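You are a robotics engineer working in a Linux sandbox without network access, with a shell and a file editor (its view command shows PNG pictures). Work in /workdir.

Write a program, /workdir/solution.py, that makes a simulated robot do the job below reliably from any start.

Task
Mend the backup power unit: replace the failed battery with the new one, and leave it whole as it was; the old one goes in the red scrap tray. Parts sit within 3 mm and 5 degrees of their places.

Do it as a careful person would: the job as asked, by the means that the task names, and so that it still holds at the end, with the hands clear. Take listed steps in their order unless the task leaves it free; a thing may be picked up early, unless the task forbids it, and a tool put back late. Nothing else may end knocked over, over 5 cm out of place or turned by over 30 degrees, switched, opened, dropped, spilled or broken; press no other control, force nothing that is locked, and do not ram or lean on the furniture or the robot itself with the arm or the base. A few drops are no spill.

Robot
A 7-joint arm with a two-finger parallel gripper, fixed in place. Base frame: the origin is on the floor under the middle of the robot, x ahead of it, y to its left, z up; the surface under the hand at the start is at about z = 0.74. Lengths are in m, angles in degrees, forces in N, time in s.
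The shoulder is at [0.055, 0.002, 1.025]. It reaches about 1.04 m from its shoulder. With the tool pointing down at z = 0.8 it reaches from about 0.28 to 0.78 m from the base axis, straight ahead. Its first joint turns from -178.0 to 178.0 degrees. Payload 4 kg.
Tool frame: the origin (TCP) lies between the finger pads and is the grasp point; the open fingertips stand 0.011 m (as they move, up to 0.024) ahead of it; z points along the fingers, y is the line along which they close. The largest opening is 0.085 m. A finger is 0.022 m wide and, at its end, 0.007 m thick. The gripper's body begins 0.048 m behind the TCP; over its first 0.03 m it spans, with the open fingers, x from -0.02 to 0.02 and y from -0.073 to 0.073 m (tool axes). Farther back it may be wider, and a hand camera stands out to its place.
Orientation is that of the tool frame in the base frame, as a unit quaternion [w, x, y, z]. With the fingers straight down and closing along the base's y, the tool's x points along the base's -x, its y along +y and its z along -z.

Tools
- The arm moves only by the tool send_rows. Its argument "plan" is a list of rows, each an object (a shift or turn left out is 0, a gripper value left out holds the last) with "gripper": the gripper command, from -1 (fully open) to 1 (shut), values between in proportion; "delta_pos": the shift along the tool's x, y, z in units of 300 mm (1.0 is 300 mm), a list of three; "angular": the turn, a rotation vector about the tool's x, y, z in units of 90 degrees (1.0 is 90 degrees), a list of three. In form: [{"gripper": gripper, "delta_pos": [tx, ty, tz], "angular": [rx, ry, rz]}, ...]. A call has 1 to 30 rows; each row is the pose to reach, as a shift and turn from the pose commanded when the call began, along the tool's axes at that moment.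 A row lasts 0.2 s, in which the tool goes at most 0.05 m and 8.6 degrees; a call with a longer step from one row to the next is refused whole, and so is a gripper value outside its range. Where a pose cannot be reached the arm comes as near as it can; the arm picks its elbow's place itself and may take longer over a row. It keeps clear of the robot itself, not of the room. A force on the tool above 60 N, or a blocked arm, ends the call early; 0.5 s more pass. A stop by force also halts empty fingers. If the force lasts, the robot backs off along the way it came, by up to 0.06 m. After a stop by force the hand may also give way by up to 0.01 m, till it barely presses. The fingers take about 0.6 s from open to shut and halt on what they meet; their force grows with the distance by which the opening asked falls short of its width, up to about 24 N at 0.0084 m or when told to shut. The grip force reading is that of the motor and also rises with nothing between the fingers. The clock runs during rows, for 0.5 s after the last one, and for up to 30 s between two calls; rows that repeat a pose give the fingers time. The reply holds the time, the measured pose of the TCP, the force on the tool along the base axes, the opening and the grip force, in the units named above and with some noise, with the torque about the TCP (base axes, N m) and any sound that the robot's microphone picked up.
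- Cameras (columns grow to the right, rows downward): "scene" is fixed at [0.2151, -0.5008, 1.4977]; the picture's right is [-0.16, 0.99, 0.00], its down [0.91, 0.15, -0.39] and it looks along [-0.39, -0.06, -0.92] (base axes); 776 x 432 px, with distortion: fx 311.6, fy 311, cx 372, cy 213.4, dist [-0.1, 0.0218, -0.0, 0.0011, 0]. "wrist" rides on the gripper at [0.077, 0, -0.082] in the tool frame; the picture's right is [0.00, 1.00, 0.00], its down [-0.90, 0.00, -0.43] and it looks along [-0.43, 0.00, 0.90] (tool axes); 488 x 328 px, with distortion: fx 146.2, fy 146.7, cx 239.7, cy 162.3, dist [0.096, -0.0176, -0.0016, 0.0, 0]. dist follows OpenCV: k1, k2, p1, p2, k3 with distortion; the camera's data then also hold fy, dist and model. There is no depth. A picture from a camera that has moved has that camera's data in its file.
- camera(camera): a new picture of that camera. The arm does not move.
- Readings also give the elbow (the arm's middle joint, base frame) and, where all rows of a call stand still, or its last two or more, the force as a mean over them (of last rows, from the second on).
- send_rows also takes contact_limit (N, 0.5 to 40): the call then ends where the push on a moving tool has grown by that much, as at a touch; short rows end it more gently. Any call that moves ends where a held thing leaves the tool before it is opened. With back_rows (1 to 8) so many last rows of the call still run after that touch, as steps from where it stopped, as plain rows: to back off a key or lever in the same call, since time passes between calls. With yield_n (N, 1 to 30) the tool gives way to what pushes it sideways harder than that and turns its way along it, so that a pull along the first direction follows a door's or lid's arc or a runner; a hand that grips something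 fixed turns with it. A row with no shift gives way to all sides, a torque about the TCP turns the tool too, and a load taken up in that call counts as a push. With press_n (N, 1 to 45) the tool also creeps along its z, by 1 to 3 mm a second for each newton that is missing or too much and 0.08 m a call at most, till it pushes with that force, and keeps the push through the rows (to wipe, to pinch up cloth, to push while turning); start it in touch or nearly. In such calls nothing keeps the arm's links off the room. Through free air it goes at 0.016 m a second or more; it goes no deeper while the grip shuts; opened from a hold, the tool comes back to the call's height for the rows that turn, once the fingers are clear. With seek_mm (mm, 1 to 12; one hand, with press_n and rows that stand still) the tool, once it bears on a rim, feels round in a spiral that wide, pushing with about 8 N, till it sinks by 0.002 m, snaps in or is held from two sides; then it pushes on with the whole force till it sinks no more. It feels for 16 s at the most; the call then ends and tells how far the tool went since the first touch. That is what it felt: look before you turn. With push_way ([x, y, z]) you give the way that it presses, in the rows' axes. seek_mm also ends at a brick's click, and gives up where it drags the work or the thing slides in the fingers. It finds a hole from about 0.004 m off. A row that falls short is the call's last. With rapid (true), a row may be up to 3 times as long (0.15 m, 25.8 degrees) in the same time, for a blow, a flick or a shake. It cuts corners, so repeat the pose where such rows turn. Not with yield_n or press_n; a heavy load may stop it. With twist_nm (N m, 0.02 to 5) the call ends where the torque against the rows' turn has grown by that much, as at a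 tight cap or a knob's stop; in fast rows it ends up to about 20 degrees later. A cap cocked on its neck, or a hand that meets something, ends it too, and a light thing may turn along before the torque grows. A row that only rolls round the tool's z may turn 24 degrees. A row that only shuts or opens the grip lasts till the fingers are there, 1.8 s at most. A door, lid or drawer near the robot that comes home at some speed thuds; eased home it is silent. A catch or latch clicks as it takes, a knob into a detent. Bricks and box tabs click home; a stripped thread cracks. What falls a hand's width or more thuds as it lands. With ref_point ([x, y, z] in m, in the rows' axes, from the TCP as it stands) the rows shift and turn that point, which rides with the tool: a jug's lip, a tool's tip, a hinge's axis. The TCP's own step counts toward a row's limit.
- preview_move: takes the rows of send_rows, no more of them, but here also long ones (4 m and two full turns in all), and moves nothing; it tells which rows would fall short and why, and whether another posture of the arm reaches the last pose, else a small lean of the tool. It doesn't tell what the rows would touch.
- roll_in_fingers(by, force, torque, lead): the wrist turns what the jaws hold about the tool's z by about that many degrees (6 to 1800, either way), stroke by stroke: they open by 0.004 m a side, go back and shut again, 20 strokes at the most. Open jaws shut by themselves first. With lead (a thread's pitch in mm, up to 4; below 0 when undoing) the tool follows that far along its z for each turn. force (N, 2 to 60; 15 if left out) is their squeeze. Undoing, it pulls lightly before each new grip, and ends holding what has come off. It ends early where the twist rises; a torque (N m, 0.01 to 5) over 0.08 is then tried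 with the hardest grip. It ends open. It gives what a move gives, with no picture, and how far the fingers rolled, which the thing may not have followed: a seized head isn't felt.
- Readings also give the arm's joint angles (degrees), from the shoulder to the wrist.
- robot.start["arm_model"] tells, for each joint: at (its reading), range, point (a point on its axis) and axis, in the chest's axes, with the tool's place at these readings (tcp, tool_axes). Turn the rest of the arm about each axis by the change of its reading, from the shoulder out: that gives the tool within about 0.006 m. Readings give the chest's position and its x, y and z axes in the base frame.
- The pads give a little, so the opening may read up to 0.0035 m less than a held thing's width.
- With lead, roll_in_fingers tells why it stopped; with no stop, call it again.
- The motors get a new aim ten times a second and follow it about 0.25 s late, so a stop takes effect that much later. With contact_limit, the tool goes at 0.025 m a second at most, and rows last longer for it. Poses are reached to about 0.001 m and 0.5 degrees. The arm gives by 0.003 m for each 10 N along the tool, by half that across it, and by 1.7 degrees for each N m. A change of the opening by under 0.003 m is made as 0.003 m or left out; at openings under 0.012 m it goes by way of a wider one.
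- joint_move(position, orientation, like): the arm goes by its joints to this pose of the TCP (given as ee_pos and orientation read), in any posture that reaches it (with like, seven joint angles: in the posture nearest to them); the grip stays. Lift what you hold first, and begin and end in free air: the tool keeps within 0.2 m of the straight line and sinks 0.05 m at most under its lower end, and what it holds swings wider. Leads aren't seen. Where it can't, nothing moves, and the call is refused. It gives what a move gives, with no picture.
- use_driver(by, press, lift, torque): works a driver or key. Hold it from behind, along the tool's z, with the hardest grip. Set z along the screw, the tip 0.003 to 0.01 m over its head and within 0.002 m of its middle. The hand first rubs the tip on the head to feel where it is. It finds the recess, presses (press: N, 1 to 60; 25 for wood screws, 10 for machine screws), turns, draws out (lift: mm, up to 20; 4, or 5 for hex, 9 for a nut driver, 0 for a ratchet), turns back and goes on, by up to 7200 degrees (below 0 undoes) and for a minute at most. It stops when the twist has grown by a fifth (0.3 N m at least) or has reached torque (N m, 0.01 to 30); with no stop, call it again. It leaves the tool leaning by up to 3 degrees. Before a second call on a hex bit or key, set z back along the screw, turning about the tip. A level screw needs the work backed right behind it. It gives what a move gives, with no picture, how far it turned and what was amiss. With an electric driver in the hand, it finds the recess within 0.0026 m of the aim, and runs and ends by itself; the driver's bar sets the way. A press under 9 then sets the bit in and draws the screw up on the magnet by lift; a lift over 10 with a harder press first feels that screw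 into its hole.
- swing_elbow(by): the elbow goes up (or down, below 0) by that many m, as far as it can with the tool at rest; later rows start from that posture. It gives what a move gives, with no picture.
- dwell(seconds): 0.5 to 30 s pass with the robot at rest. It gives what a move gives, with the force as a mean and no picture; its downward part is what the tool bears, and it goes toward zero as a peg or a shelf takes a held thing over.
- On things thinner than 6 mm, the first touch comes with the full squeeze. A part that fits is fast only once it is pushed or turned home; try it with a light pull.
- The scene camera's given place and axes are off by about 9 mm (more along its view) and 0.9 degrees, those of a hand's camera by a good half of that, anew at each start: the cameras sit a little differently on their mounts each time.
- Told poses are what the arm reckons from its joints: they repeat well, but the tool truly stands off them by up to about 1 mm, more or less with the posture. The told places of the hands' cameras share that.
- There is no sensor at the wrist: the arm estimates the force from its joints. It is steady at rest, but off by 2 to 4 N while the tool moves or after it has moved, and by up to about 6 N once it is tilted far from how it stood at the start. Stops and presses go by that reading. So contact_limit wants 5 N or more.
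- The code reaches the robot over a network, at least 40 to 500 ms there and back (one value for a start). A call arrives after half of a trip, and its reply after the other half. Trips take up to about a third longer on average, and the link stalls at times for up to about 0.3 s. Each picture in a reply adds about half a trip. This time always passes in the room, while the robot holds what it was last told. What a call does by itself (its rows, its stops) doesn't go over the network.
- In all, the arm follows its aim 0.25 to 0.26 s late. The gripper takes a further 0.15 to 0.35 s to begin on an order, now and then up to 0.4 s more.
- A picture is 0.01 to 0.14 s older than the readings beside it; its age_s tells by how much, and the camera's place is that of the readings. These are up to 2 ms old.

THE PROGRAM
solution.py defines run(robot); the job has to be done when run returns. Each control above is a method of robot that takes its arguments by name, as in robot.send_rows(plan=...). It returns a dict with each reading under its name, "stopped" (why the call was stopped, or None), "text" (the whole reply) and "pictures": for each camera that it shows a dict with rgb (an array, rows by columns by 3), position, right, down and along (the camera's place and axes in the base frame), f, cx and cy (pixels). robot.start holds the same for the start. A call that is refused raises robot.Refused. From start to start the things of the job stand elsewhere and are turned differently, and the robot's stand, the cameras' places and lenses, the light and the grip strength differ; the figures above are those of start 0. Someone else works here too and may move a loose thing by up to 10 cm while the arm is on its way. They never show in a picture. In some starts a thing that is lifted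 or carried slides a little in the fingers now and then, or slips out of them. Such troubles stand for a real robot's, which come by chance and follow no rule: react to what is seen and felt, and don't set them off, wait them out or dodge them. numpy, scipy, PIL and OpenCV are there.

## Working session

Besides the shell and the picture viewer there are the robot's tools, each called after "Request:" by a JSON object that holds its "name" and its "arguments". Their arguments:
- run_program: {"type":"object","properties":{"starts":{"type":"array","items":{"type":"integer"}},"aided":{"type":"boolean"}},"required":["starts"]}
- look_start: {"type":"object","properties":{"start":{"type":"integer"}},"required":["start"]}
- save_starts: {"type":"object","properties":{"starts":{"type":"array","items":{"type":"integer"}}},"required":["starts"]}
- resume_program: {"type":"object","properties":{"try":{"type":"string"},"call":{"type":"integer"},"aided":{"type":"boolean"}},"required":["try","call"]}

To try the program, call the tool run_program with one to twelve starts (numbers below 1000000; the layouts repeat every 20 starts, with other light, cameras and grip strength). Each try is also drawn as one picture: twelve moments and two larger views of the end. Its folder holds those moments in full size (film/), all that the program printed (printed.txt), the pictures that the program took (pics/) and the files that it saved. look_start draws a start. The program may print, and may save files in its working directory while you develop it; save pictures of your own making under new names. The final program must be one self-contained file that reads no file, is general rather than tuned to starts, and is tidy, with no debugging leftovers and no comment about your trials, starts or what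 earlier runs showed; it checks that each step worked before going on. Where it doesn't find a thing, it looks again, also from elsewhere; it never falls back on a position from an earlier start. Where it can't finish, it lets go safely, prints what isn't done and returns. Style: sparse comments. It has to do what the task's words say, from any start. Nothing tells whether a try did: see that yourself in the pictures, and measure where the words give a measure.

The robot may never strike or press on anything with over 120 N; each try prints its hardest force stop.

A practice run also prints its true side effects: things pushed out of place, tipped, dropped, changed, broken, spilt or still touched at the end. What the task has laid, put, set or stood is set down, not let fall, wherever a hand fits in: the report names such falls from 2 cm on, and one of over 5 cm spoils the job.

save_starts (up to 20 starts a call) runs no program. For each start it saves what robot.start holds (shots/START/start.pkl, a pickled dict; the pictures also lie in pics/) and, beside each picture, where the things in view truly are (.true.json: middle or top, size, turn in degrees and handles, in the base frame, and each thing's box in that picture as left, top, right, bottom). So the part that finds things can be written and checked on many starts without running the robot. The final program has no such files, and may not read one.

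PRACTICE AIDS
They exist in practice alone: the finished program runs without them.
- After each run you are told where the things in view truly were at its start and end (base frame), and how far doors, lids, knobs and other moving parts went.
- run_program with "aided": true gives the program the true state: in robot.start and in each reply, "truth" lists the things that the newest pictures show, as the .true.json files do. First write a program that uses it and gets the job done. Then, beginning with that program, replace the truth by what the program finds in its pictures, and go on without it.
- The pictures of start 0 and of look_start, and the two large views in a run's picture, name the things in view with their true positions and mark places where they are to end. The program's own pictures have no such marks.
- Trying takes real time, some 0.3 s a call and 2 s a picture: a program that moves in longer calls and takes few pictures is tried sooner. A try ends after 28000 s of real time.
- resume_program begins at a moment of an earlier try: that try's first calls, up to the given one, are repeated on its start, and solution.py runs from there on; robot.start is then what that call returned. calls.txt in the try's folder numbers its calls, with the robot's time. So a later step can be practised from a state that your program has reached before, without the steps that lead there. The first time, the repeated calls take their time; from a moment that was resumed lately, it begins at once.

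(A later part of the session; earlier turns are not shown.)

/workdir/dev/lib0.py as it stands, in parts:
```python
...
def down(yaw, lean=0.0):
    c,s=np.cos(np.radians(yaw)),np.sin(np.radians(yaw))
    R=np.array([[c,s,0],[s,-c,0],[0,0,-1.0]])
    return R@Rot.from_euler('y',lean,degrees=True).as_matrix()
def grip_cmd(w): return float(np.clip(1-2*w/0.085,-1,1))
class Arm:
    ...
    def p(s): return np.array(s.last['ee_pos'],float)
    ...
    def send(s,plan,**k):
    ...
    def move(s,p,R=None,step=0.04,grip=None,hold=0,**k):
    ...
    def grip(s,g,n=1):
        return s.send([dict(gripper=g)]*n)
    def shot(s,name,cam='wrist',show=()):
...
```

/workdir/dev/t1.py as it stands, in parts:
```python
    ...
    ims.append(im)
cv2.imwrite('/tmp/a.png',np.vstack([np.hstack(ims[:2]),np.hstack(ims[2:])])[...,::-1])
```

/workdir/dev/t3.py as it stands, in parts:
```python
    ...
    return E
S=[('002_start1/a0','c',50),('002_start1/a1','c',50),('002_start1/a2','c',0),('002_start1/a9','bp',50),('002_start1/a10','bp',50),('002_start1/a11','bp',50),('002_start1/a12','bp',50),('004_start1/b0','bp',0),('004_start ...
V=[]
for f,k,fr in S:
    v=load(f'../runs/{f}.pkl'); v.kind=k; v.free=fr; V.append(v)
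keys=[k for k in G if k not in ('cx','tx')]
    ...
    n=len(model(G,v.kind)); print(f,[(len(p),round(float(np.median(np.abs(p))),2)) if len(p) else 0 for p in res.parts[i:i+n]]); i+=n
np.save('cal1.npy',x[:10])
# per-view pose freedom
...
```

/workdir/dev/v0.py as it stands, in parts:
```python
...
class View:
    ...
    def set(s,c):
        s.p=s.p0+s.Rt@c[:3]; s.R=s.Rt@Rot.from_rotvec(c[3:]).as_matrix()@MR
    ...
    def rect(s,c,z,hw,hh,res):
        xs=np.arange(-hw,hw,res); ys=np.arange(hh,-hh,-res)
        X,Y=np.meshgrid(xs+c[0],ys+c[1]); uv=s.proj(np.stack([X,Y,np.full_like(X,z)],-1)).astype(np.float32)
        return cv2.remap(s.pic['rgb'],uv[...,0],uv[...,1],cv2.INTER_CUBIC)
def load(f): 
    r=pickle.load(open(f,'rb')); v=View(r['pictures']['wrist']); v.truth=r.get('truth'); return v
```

```bash
cd /workdir; cat dev/lib0.py > solution.py; cat >> solution.py <<'E'
def run(robot):
    a=Arm(robot)
    T={t['name']:t for t in robot.start['truth']}
    c=np.array(T['battery cover']['centre']); yaw=T['battery cover']['yaw']+180
    u=np.array([np.cos(np.radians(yaw)),np.sin(np.radians(yaw)),0]); v=np.array([-u[1],u[0],0])
    P=lambda a_,b_,z: np.array([c[0],c[1],z])+a_*u+b_*v
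    R=down(yaw+180); R2=down(yaw-90)
    a.rep=lambda:None
    def trial(name,u0,z0,R,offs,lift):
        for du,dv in offs:
            a.move(P(u0,0,z0),R,step=0.005)
            a.move(P(u0,0,z0+lift+0.005),R,step=0.005); h=a.last.get('heard')
            if a.p[2]<z0+lift: print('stuck'); return
            a.move(P(u0+du/1000,dv/1000,z0+lift),R,hold=1)
            o=lambda: np.round([(a.p-P(u0,0,0))@u*1000,(a.p-P(u0,0,0))@v*1000,(a.p[2]-z0)*1000],1)
            print(name,'off',du,dv,'pull heard',h,'actual',o(),a.last['contact_force'])
            for d in (0.004,0,-0.004,-0.008,-0.012,-0.016):
                a.move(P(u0+du/1000,dv/1000,z0+d),R,step=0.003,hold=1)
                print('     ',d,o(),a.last['contact_force'],a.last.get('heard',''))
                if a.last.get('heard')=='snap': break
            a.shot('x',show=[name,'unit'])
    a.move(P(0.0,0,0.87),R,grip=grip_cmd(0.04))
    a.move(P(0.0,0,0.852),R,hold=1)
    a.grip(1)
    trial('cover',0,0.852,R,[(0,0),(1.5,0),(0,1.5),(-2.5,0),(0,-2.5),(4,0)],0.012)
    a.move(P(0.0,0,0.875),R,step=0.005)
    if a.p[2]<0.87: return
    a.move(P(0.2,0.135,0.875),R)
    a.move(P(0.2,0.135,0.782),R)
    a.grip(grip_cmd(0.04))
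    a.move(P(0.2,0.13,0.87),R)
    a.move(P(0.031,0,0.87),R2,grip=grip_cmd(0.034))
    a.move(P(0.031,0,0.831),R2,step=0.01,hold=1)
    a.grip(1)
    trial('plug',0.031,0.831,R2,[(0,0),(1.5,0),(0,1.5),(-2.5,0),(0,-2.5),(0,4)],0.014)
E
```

```text
(no output)
```

Request:
{"name": "run_program", "arguments": {"starts": [6], "aided": true}}

```text
start 6: the program ran to its end; ended at 169 s after 122 calls; force stops 0; side effects: ups link is still touched; picture: runs/007_start6/film.png
truly, at the start (base frame, m): new battery middle [0.025, -0.527, 0.772], turned -45.0 degrees; battery cover middle [0.199, -0.485, 0.83], turned -180.0 degrees; red scrap tray top [0.452, -0.485, 0.75], turned 0.0 degrees; backup power unit middle [0.238, -0.485, 0.784], turned -180.0 degrees; green job board middle [0.22, -0.445, 0.743], turned -180.0 degrees; red scrap tray middle [0.452, -0.485, 0.758], turned -180.0 degrees
truly, at the end (base frame, m): new battery middle [0.025, -0.528, 0.772], turned -45.0 degrees; battery link plug middle [0.231, -0.482, 0.816], turned -180.0 degrees; battery cover middle [0.399, -0.35, 0.76], turned 180.0 degrees; failed battery middle [0.199, -0.485, 0.778], turned 179.0 degrees; red scrap tray top [0.452, -0.486, 0.75], turned 0.0 degrees; backup power unit middle [0.238, -0.485, 0.784], turned 180.0 degrees; green job board middle [0.22, -0.446, 0.743], turned -180.0 degrees; red scrap tray middle [0.452, -0.486, 0.758], turned -180.0 degrees; backup power leaflet middle [0.28, -0.781, 0.873], turned 171.0 degrees
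 0.1  0.  14. ] [0.9, 0.4, -0.5]
      0.004 [0.  0.  6.9] [-0.3, 2.7, 5.8] 
      0 [-0.1 -0.2  5.4] [-1.4, 4.0, 9.7] 
      -0.004 [-0.1 -0.3  4.2] [-1.8, 5.9, 15.2] 
      -0.008 [-0.1 -0.2  0.1] [-1.5, 4.7, 15.6] snap
x [('battery link plug', [0.23, -0.485, 0.807], 180.0, 1), ('backup power unit', [0.237, -0.485, 0.784], 180.0, 0)]
plug off 1.5 0 pull heard pop actual [ 1.2  0.3 14. ] [0.8, 2.2, -0.3]
      0.004 [0.7 0.  8.1] [-2.3, 3.8, 8.1] 
      0 [0.7 0.1 8. ] [-3.3, 6.2, 15.5] 
      -0.004 [0.6 0.1 7.8] [-4.3, 8.1, 22.4] 
      -0.008 [0.5 0.  7.7] [-5.2, 10.1, 29.2] 
      -0.012 [0.3 0.  7.3] [-6.2, 10.2, 34.5] 
      -0.016 [-0.2 -0.5 -1.7] [-5.3, 8.4, 26.9] snap
x [('battery link plug', [0.23, -0.485, 0.807], 180.0, 0), ('backup power unit', [0.237, -0.485, 0.784], 180.0, 0)]
plug off 0 1.5 pull heard pop actual [-0.2  1.3 14.2] [0.0, 1.6, -0.9]
      0.004 [ 0.  -0.3  6.4] [-0.2, -2.3, 2.7] 
      0 [-0.2 -0.4  5. ] [-1.7, -2.5, 6.5] 
      -0.004 [-0.3 -0.4  3.3] [-1.7, -1.0, 10.9] 
      -0.008 [-0.3 -0.3 -1.4] [-0.8, 1.0, 10.3] snap
x [('battery link plug', [0.23, -0.485, 0.807], 180.0, 0), ('backup power unit', [0.238, -0.485, 0.784], 180.0, 0)]
plug off -2.5 0 pull heard pop actual [-2.7 -0.4 13.3] [-0.4, 1.8, 1.6]
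      0.004 [-2.2 -0.5  7.2] [1.4, 2.2, 5.3] 
      0 [-2.1 -0.6  7.1] [1.2, 3.5, 12.3] 
      -0.004 [-2.  -0.7  7. ] [0.7, 5.4, 19.4] 
      -0.008 [-0.6 -0.7 -1.4] [1.5, 4.8, 13.5] snap
x [('battery link plug', [0.23, -0.485, 0.807], -180.0, 1), ('backup power unit', [0.238, -0.485, 0.784], 180.0, 0)]
plug off 0 -2.5 pull heard pop actual [ 0.2 -2.7 13.8] [1.5, 0.2, 0.0]
      0.004 [ 0.4 -3.   7.3] [-1.0, 2.1, 4.9] 
      0 [ 0.5 -2.9  7. ] [-1.5, 4.4, 11.5] 
      -0.004 [ 0.7 -3.4  7.2] [-2.6, 4.8, 19.3] 
      -0.008 [ 0.8 -3.7  7.1] [-3.9, 7.0, 25.6] 
      -0.012 [ 0.8 -3.8  7.1] [-4.7, 9.1, 32.7] 
      -0.016 [ 0.8 -3.9  6.7] [-4.9, 10.4, 38.9] 
x [('battery link plug', [0.231, -0.488, 0.816], -180.0, 0), ('backup power unit', [0.238, -0.485, 0.784], 180.0, 0)]
plug off 0 4 pull heard None actual [-0.5  3.8 13.6] [-0.2, 0.9, -0.4]
      0.004 [-0.4  3.5  6.9] [0.3, 3.1, 4.9] 
      0 [0.  3.1 6.6] [-1.1, 3.5, 12.0] 
      -0.004 [0.5 2.6 6.5] [-1.2, 3.1, 18.7] 
      -0.008 [0.5 2.5 6.4] [-1.7, 4.7, 23.9] 
      -0.012 [0.5 2.5 6.3] [-3.0, 7.9, 31.3] 
      -0.016 [0.6 2.5 6.3] [-3.9, 9.8, 38.6] 
x [('battery link plug', [0.231, -0.482, 0.816], -180.0, 0), ('backup power unit', [0.238, -0.485, 0.784], 180.0, 0)]
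```

```bash
cd /workdir; cat runs/007_start6/printed.txt | cut -c1-130 | sed 's/battery //; s/backup power //' | head -60
```

```text
cover off 0 0 pull heard pop actual [-0.3  0.4 12. ] [0.9, 0.8, -2.4]
      0.004 [-0.2 -0.2  3.7] [0.9, 1.7, -1.3] 
      0 [-0.1 -0.3  1.5] [-0.2, 2.6, 3.4] 
      -0.004 [-0.1 -0.3  1.3] [-0.8, 5.0, 10.7] 
      -0.008 [ 0.  -0.3  1.1] [-1.4, 7.1, 17.8] 
      -0.012 [-0.3  0.   0.3] [-2.2, 7.8, 24.0] snap
x [('cover', [0.199, -0.485, 0.83], -180.0, 0), ('unit', [0.238, -0.485, 0.784], -180.0, 0)]
cover off 1.5 0 pull heard pop actual [ 1.5  0.2 12.2] [-0.3, 2.0, -1.2]
      0.004 [ 1.8 -0.2  6.6] [-0.9, 2.6, 4.5] 
      0 [ 1.9 -0.5  6.6] [0.1, 4.9, 10.6] 
      -0.004 [ 2.  -0.6  6.5] [-0.5, 7.1, 18.0] 
      -0.008 [ 2.  -0.6  6.5] [-1.6, 8.2, 24.5] 
      -0.012 [ 2.  -0.7  6.5] [-2.4, 10.3, 31.7] 
      -0.016 [ 2.1 -0.9  6.4] [-2.9, 12.5, 38.7] 
x [('cover', [0.201, -0.486, 0.836], -180.0, 0), ('unit', [0.237, -0.484, 0.784], 179.0, 0)]
cover off 0 1.5 pull heard None actual [ 0.2  1.9 12. ] [0.9, 1.1, -0.3]
      0.004 [-0.1  1.6  5.7] [0.0, 1.6, 3.5] 
      0 [-0.8  2.   1.5] [0.0, 2.3, 2.9] 
      -0.004 [-0.7  2.   1.3] [-1.0, 4.7, 10.1] 
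      -0.008 [-0.8  1.9  0.2] [-1.7, 7.1, 15.8] snap
x [('cover', [0.198, -0.483, 0.83], 179.0, 0), ('unit', [0.237, -0.484, 0.784], 179.0, 0)]
cover off -2.5 0 pull heard pop actual [-2.4 -0.5 11.8] [-0.6, 1.5, -2.0]
      0.004 [-2.1  0.1  5.6] [0.5, 0.5, 0.4] 
      0 [-1.8  0.5  4.3] [1.4, 3.2, 7.5] 
      -0.004 [-1.8  0.7  3.5] [1.4, 4.3, 11.7] 
      -0.008 [-1.8  0.7  3.2] [0.3, 6.9, 19.3] 
      -0.012 [-1.8  0.7  3.1] [-0.5, 9.0, 26.3] 
      -0.016 [-1.8  0.7  3. ] [-1.2, 11.2, 33.4] 
x [('cover', [0.197, -0.485, 0.833], -180.0, 3), ('unit', [0.237, -0.485, 0.784], 180.0, 0)]
cover off 0 -2.5 pull heard None actual [ 0.1 -2.7 12.1] [-0.2, 1.2, -0.5]
      0.004 [ 0.2 -3.2  7.2] [0.4, 2.1, 4.8] 
      0 [ 0.2 -3.2  5.8] [-0.1, 3.1, 7.2] 
      -0.004 [-0.3 -3.1  3.9] [-1.8, 5.5, 13.2] 
      -0.008 [-0.3 -3.1  3. ] [-2.6, 7.6, 19.4] 
      -0.012 [-0.2 -3.2  2.9] [-3.2, 10.1, 27.8] 
      -0.016 [-0.2 -3.3  2.9] [-4.3, 11.9, 34.8] 
x [('cover', [0.199, -0.489, 0.833], -180.0, 4), ('unit', [0.237, -0.485, 0.784], 180.0, 0)]
cover off 4 0 pull heard None actual [ 3.8  0.3 12.1] [0.2, 1.6, 0.7]
      0.004 [ 3.9 -0.4  5.7] [-1.5, 1.0, 3.9] 
      0 [ 3.9 -0.4  5.6] [-1.6, 3.5, 10.0] 
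      -0.004 [ 4.  -0.4  5.6] [-2.0, 5.8, 17.1] 
      -0.008 [ 4.  -0.4  5.5] [-2.5, 8.0, 24.1] 
      -0.012 [ 4.  -0.3  5.3] [-3.4, 10.8, 31.6] 
      -0.016 [ 3.9 -0.3  5.2] [-3.9, 13.1, 38.3] 
x [('cover', [0.203, -0.485, 0.833], 180.0, 3), ('unit', [0.237, -0.485, 0.784], 180.0, 0)]
plug off 0 0 pull heard pop actual [ 0.1  0.  14. ] [0.9, 0.4, -0.5]
      0.004 [0.  0.  6.9] [-0.3, 2.7, 5.8] 
      0 [-0.1 -0.2  5.4] [-1.4, 4.0, 9.7] 
      -0.004 [-0.1 -0.3  4.2] [-1.8, 5.9, 15.2] 
      -0.008 [-0.1 -0.2  0.1] [-1.5, 4.7, 15.6] snap
x [('link plug', [0.23, -0.485, 0.807], 180.0, 1), ('unit', [0.237, -0.485, 0.784], 180.0, 0)]
plug off 1.5 0 pull heard pop actual [ 1.2  0.3 14. ] [0.8, 2.2, -0.3]
      0.004 [0.7 0.  8.1] [-2.3, 3.8, 8.1] 
      0 [0.7 0.1 8. ] [-3.3, 6.2, 15.5] 
      -0.004 [0.6 0.1 7.8] [-4.3, 8.1, 22.4] 
      -0.008 [0.5 0.  7.7] [-5.2, 10.1, 29.2] 
      -0.012 [0.3 0.  7.3] [-6.2, 10.2, 34.5] 
      -0.016 [-0.2 -0.5 -1.7] [-5.3, 8.4, 26.9] snap
x [('link plug', [0.23, -0.485, 0.807], 180.0, 0), ('unit', [0.237, -0.485, 0.784], 180.0, 0)]
plug off 0 1.5 pull heard pop actual [-0.2  1.3 14.2] [0.0, 1.6, -0.9]
```

```bash
cd /workdir; cat dev/lib0.py > solution.py; cat >> solution.py <<'E'
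def run(robot):
    a=Arm(robot)
    T={t['name']:t for t in robot.start['truth']}
    c=np.array(T['battery cover']['centre']); yaw=T['battery cover']['yaw']+180
    u=np.array([np.cos(np.radians(yaw)),np.sin(np.radians(yaw)),0]); v=np.array([-u[1],u[0],0])
    P=lambda a_,b_,z: np.array([c[0],c[1],z])+a_*u+b_*v
    R=down(yaw+180); R2=down(yaw-90)
    a.rep=lambda:None
    def trial(name,u0,z0,R,offs,lift,seek=True):
        o=lambda: np.round([(a.p-P(u0,0,0))@u*1000,(a.p-P(u0,0,0))@v*1000,(a.p[2]-z0)*1000],1)
        for du,dv in offs:
            for k in range(3):
                a.move(a.cp+[0,0,z0+lift+0.004-a.p[2]],step=0.005); h=a.last.get('heard')
                if a.p[2]>z0+lift: break
            else: print('stuck'); return
            a.cp=a.p; a.cR=a.R
            a.move(P(u0+du/1000,dv/1000,z0+lift),R,hold=1)
            print(name,'off',du,dv,'pull heard',h,'actual',o(),a.last['contact_force'])
            for d in ((0.005,) if seek else (0.01,0.004,-0.002)):
                a.move(P(u0+du/1000,dv/1000,z0+d),R,step=0.003,hold=1)
                print('     ',d,o(),a.last['contact_force'],a.last.get('heard',''))
            if seek:
                t=a.last['clock']
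                a.send([{}]*5,press_n=24,seek_mm=4)
                print('      seek',round(a.last['clock']-t,1),o(),a.last['contact_force'],a.last.get('heard',''),a.last['stopped'],[ (k,w) for k,w in a.last.items() if k not in robot.start and k not in ('heard','mean force') and 'joints' not in k])
            a.shot('x',show=[name,'unit'])
        for k in range(3):
            a.move(a.cp+[0,0,z0+lift+0.004-a.p[2]],step=0.005)
            if a.p[2]>z0+lift: break
        a.cp=a.p; a.cR=a.R
    a.move(P(0.0,0,0.87),R,grip=grip_cmd(0.04))
    a.move(P(0.0,0,0.852),R,hold=1)
    a.grip(1)
    trial('cover',0,0.852,R,[(0,0),(2,0),(0,2),(-2,-2)],0.012)
    a.move(P(0.0,0,0.875),R,step=0.005)
    if a.p[2]<0.87: return
    a.move(P(0.2,0.135,0.875),R)
    a.move(P(0.2,0.135,0.782),R)
    a.grip(grip_cmd(0.04))
    a.move(P(0.2,0.13,0.87),R)
    a.move(P(0.031,0,0.87),R2,grip=grip_cmd(0.034))
    a.move(P(0.031,0,0.831),R2,step=0.01,hold=1)
    a.grip(1)
    trial('plug',0.031,0.831,R2,[(0,0),(2,0),(0,2.5),(-2,-2)],0.014)
    a.move(P(0.031,0,0.875),R2,step=0.005)
    if a.p[2]<0.87: return
    a.move(P(0.03,0.135,0.875),R2)
    a.move(P(0.03,0.135,0.781),R2)
    a.grip(grip_cmd(0.04))
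    a.move(P(0.03,0.13,0.87),R2)
    a.move(P(0,0,0.87),R,grip=grip_cmd(0.053))
    a.move(P(0,0,0.806),R,step=0.01,hold=1)
    a.grip(1)
    trial('failed',0,0.806,R,[(2,0),(-2,0),(0,2),(3.5,0),(0,-3.5)],0.022,seek=False)
E
```

```text
(no output)
```

Request:
{"name": "run_program", "arguments": {"starts": [3], "aided": true}}

```text
start 3: the program ran to its end; ended at 175 s after 100 calls; force stops 0; side effects: ups failed is still touched; picture: runs/008_start3/film.png
truly, at the start (base frame, m): new battery middle [0.291, -0.332, 0.772], turned -75.0 degrees; battery cover middle [0.413, -0.273, 0.83], turned -135.0 degrees; red scrap tray top [0.592, -0.094, 0.75], turned 45.0 degrees; backup power unit middle [0.44, -0.246, 0.784], turned -135.0 degrees; green job board middle [0.399, -0.23, 0.743], turned -135.0 degrees; red scrap tray middle [0.592, -0.094, 0.758], turned -135.0 degrees; backup power leaflet middle [0.721, -0.409, 0.873], turned -124.0 degrees
truly, at the end (base frame, m): new battery middle [0.291, -0.332, 0.772], turned -75.0 degrees; battery link plug middle [0.336, -0.153, 0.757], turned -135.0 degrees; battery cover middle [0.459, -0.036, 0.76], turned -135.0 degrees; failed battery middle [0.407, -0.27, 0.778], turned -137.0 degrees; red scrap tray top [0.592, -0.094, 0.75], turned 45.0 degrees; backup power unit middle [0.436, -0.244, 0.784], turned -137.0 degrees; green job board middle [0.4, -0.23, 0.743], turned -135.0 degrees; red scrap tray middle [0.592, -0.094, 0.758], turned -135.0 degrees; backup power leaflet middle [0.721, -0.409, 0.873], turned -124.0 degrees
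ped in row 5', 'it sank and bears again, or is held from two sides; the commanded pose is now the measured one')]
x [('battery link plug', [0.431, -0.249, 0.807], -137.0, 0), ('backup power unit', [0.436, -0.244, 0.784], -137.0, 0)]
plug off -2 -2 pull heard pop actual [-2.1 -1.8 14.3] [-1.2, 0.4, -0.7]
      0.005 [-2.5 -0.4  6.9] [-5.1, 3.3, 4.4] 
      seek 6.2 [-1.3  0.6 -1.5] [-3.5, 0.4, 0.3] snap stopped in row 5: it sank and bears again, or is held from two sides; the commanded pose is now the measured one [('the tool went since the first touch', [0.0, 0.0015, -0.0082]), ('stopped in row 5', 'it sank and bears again, or is held from two sides; the commanded pose is now the measured one')]
x [('battery link plug', [0.431, -0.249, 0.807], -137.0, 0), ('backup power unit', [0.436, -0.244, 0.784], -137.0, 0)]
failed off 2 0 pull heard None actual [ 1.6 -0.5 22.5] [-1.9, 1.4, -0.3]
      0.01 [ 1.5 -3.2 21.9] [-3.3, 1.9, 22.0] 
      0.004 [ 1.6 -4.  21.8] [-5.1, 4.6, 33.7] 
      -0.002 [ 1.4 -6.5 20.6] [-2.9, 0.2, 41.9] 
x [('failed battery', [0.408, -0.271, 0.779], -137.0, 5), ('backup power unit', [0.436, -0.244, 0.784], -137.0, 0)]
failed off -2 0 pull heard None actual [ 1.3 -0.6 22.3] [1.6, 4.5, 11.3]
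      0.01 [ 1.6 -4.2 21.7] [-0.4, 6.3, 33.4] 
      0.004 [ 1.6 -4.2 21.6] [-3.4, 8.7, 45.8] 
      -0.002 [-0.4 -9.5  4.6] [5.9, -2.7, 20.9] 
x [('failed battery', [0.407, -0.27, 0.778], -137.0, 0), ('backup power unit', [0.436, -0.244, 0.784], -137.0, 0)]
failed off 0 2 pull heard None actual [-1.4  1.3 22. ] [-4.9, 2.1, 7.6]
      0.01 [-1.5  0.8 21.5] [-10.0, 4.8, 31.7] 
      0.004 [-1.3 -9.5 13.8] [2.9, -6.2, 20.9] 
      -0.002 [-1.  -8.6  4.8] [4.9, -6.2, 14.9] 
x [('failed battery', [0.407, -0.27, 0.778], -137.0, 0), ('backup power unit', [0.436, -0.244, 0.784], -137.0, 0)]
failed off 3.5 0 pull heard None actual [ 1.1 -2.2 22.2] [-8.8, 2.4, 12.8]
      0.01 [ 1.2 -6.2 20.2] [-7.6, 2.0, 30.5] 
      0.004 [  1.8 -12.7   9.2] [3.2, -6.6, 16.0] 
      -0.002 [  3.1 -11.    3.7] [1.4, -4.2, 19.9] 
x [('failed battery', [0.407, -0.27, 0.778], -137.0, 0), ('backup power unit', [0.436, -0.244, 0.784], -137.0, 0)]
failed off 0 -3.5 pull heard None actual [ 0.2 -3.3 22.2] [-2.5, -0.5, 0.0]
      0.01 [ 0.1 -3.4 21.9] [-8.8, 4.6, 22.1] 
      0.004 [-0.1 -4.2 21.6] [-10.5, 6.6, 33.0] 
      -0.002 [  0.1 -13.2  12. ] [5.1, -5.1, 19.9] 
x [('failed battery', [0.407, -0.27, 0.778], -137.0, 0), ('backup power unit', [0.436, -0.244, 0.784], -137.0, 0)]
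```

```bash
cd /workdir; cat runs/008_start3/printed.txt | cut -c1-260 | sed 's/battery //; s/backup power //' | head -32
```

```text
cover off 0 0 pull heard pop actual [ 0.3  0.  12.4] [-0.3, 0.2, -0.3]
      0.005 [0.1 0.  4.9] [-1.6, 0.4, -0.6] 
      seek 10.0 [ 0.1  0.  -0.3] [-1.3, 0.5, -1.4] snap stopped in row 5: it sank and bears again, or is held from two sides; the commanded pose is now the measured one [('the tool went since the first touch', [-0.0003, 0.0002, -0.0014]), ('stopped in row 5', 
x [('cover', [0.413, -0.273, 0.83], -135.0, 0), ('unit', [0.44, -0.246, 0.784], -135.0, 0)]
cover off 2 0 pull heard pop actual [ 1.8  0.1 11.7] [-2.4, 0.2, -0.3]
      0.005 [1.5 0.5 5.4] [-0.8, -0.5, 1.0] 
      seek 3.0 [ 0.6  0.4 -0.2] [-1.1, 1.7, 0.7] snap stopped in row 5: it sank and bears again, or is held from two sides; the commanded pose is now the measured one [('the tool went since the first touch', [-0.0009, -0.0003, -0.0051]), ('stopped in row 5', '
x [('cover', [0.413, -0.273, 0.83], -135.0, 0), ('unit', [0.44, -0.246, 0.784], -135.0, 0)]
cover off 0 2 pull heard pop actual [-0.4  1.3 12. ] [-0.8, 0.8, -0.7]
      0.005 [-0.7  1.6  4.8] [-1.7, 1.0, -1.0] 
      seek 7.7 [-0.3  2.1 -0.4] [-0.6, 0.7, 0.5] snap stopped in row 5: it sank and bears again, or is held from two sides; the commanded pose is now the measured one [('the tool went since the first touch', [-0.0002, 0.0003, -0.0012]), ('stopped in row 5', 'i
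x [('cover', [0.411, -0.272, 0.83], -136.0, 0), ('unit', [0.439, -0.245, 0.784], -136.0, 0)]
cover off -2 -2 pull heard pop actual [-2.6 -1.5 11.8] [-1.0, 1.5, -0.8]
      0.005 [-2.4 -2.   6. ] [-0.1, 1.2, 0.6] 
      seek 13.0 [-0.3  4.  -1.3] [-0.2, 0.0, -2.5] snap stopped in row 5: it sank and bears again, or is held from two sides; the commanded pose is now the measured one [('the tool went since the first touch', [-0.0027, 0.0057, -0.0071]), ('stopped in row 5', 
x [('cover', [0.41, -0.271, 0.83], -136.0, 0), ('unit', [0.438, -0.245, 0.784], -136.0, 0)]
plug off 0 0 pull heard pop actual [-0.2 -0.  13.8] [-0.8, 0.6, -0.2]
      0.005 [-0.1 -0.1  8.6] [-3.0, 2.7, 6.8] 
      seek 5.3 [-1.4 -0.  -0.7] [-1.7, 0.0, 0.7] snap stopped in row 5: it sank and bears again, or is held from two sides; the commanded pose is now the measured one [('the tool went since the first touch', [-0.0009, -0.001, -0.0089]), ('stopped in row 5', 'i
x [('link plug', [0.431, -0.249, 0.807], -137.0, 0), ('unit', [0.436, -0.244, 0.784], -137.0, 0)]
plug off 2 0 pull heard pop actual [ 1.3  0.6 12.8] [-0.5, 0.7, -0.8]
      0.005 [ 1.7 -0.7  8.4] [-3.5, 1.1, 11.0] 
      seek 5.1 [-1.3 -0.1 -0.9] [-0.8, 0.8, 2.3] snap stopped in row 5: it sank and bears again, or is held from two sides; the commanded pose is now the measured one [('the tool went since the first touch', [-0.0025, -0.0016, -0.0092]), ('stopped in row 5', '
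x [('link plug', [0.431, -0.249, 0.807], -137.0, 0), ('unit', [0.436, -0.244, 0.784], -137.0, 0)]
plug off 0 2.5 pull heard pop actual [-0.4  3.  13.8] [-0.4, -0.3, -1.4]
      0.005 [-0.2  2.2  8.4] [-1.0, 1.7, 5.7] 
      seek 6.2 [-1.5  0.9 -1.3] [-0.9, 0.2, 0.7] snap stopped in row 5: it sank and bears again, or is held from two sides; the commanded pose is now the measured one [('the tool went since the first touch', [0.0002, -0.0018, -0.0096]), ('stopped in row 5', 'i
x [('link plug', [0.431, -0.249, 0.807], -137.0, 0), ('unit', [0.436, -0.244, 0.784], -137.0, 0)]
plug off -2 -2 pull heard pop actual [-2.1 -1.8 14.3] [-1.2, 0.4, -0.7]
      0.005 [-2.5 -0.4  6.9] [-5.1, 3.3, 4.4] 
      seek 6.2 [-1.3  0.6 -1.5] [-3.5, 0.4, 0.3] snap stopped in row 5: it sank and bears again, or is held from two sides; the commanded pose is now the measured one [('the tool went since the first touch', [0.0, 0.0015, -0.0082]), ('stopped in row 5', 'it sa
x [('link plug', [0.431, -0.249, 0.807], -137.0, 0), ('unit', [0.436, -0.244, 0.784], -137.0, 0)]
```

```bash
cd /workdir/dev; cat > t4.py <<'E'
from v0 import *
x=np.load('cal1.npy')
def tile(f,c,z,hw=0.065,hh=0.045,res=0.0002):
    v=load(f'../runs/{f}.pkl'); v.set(x[3:9]); im=v.rect(c,z,hw,hh,res).copy()
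    for k in range(-6,7):
        X=int((hw+k*0.01)/res); cv2.line(im,(X,0),(X,12 if k else 30),(255,0,255),1); cv2.line(im,(X,im.shape[0]),(X,im.shape[0]-12),(255,0,255),1)
        Y=int((hh+k*0.01)/res); cv2.line(im,(0,Y),(12 if k else 30,Y),(255,0,255),1)
    cv2.putText(im,f+' '+str(z),(30,40),0,0.6,(255,255,0),1)
    return im
c=[0.249,-0.5353]
ims=[tile('004_start1/b9',c,0.804),tile('005_start1/c7',c,0.804),tile('004_start1/b13',c,0.774),tile('004_start1/b16',c,0.774),tile('004_start1/b7',[0.278,-0.404],0.769),tile('004_start1/b6',[0.278,-0.404],0.769)]
cv2.imwrite('/tmp/a.png',np.vstack([np.hstack(ims[i:i+2]) for i in (0,2,4)])[...,::-1])
E
python3 t4.py
```

```text
(no output)
```

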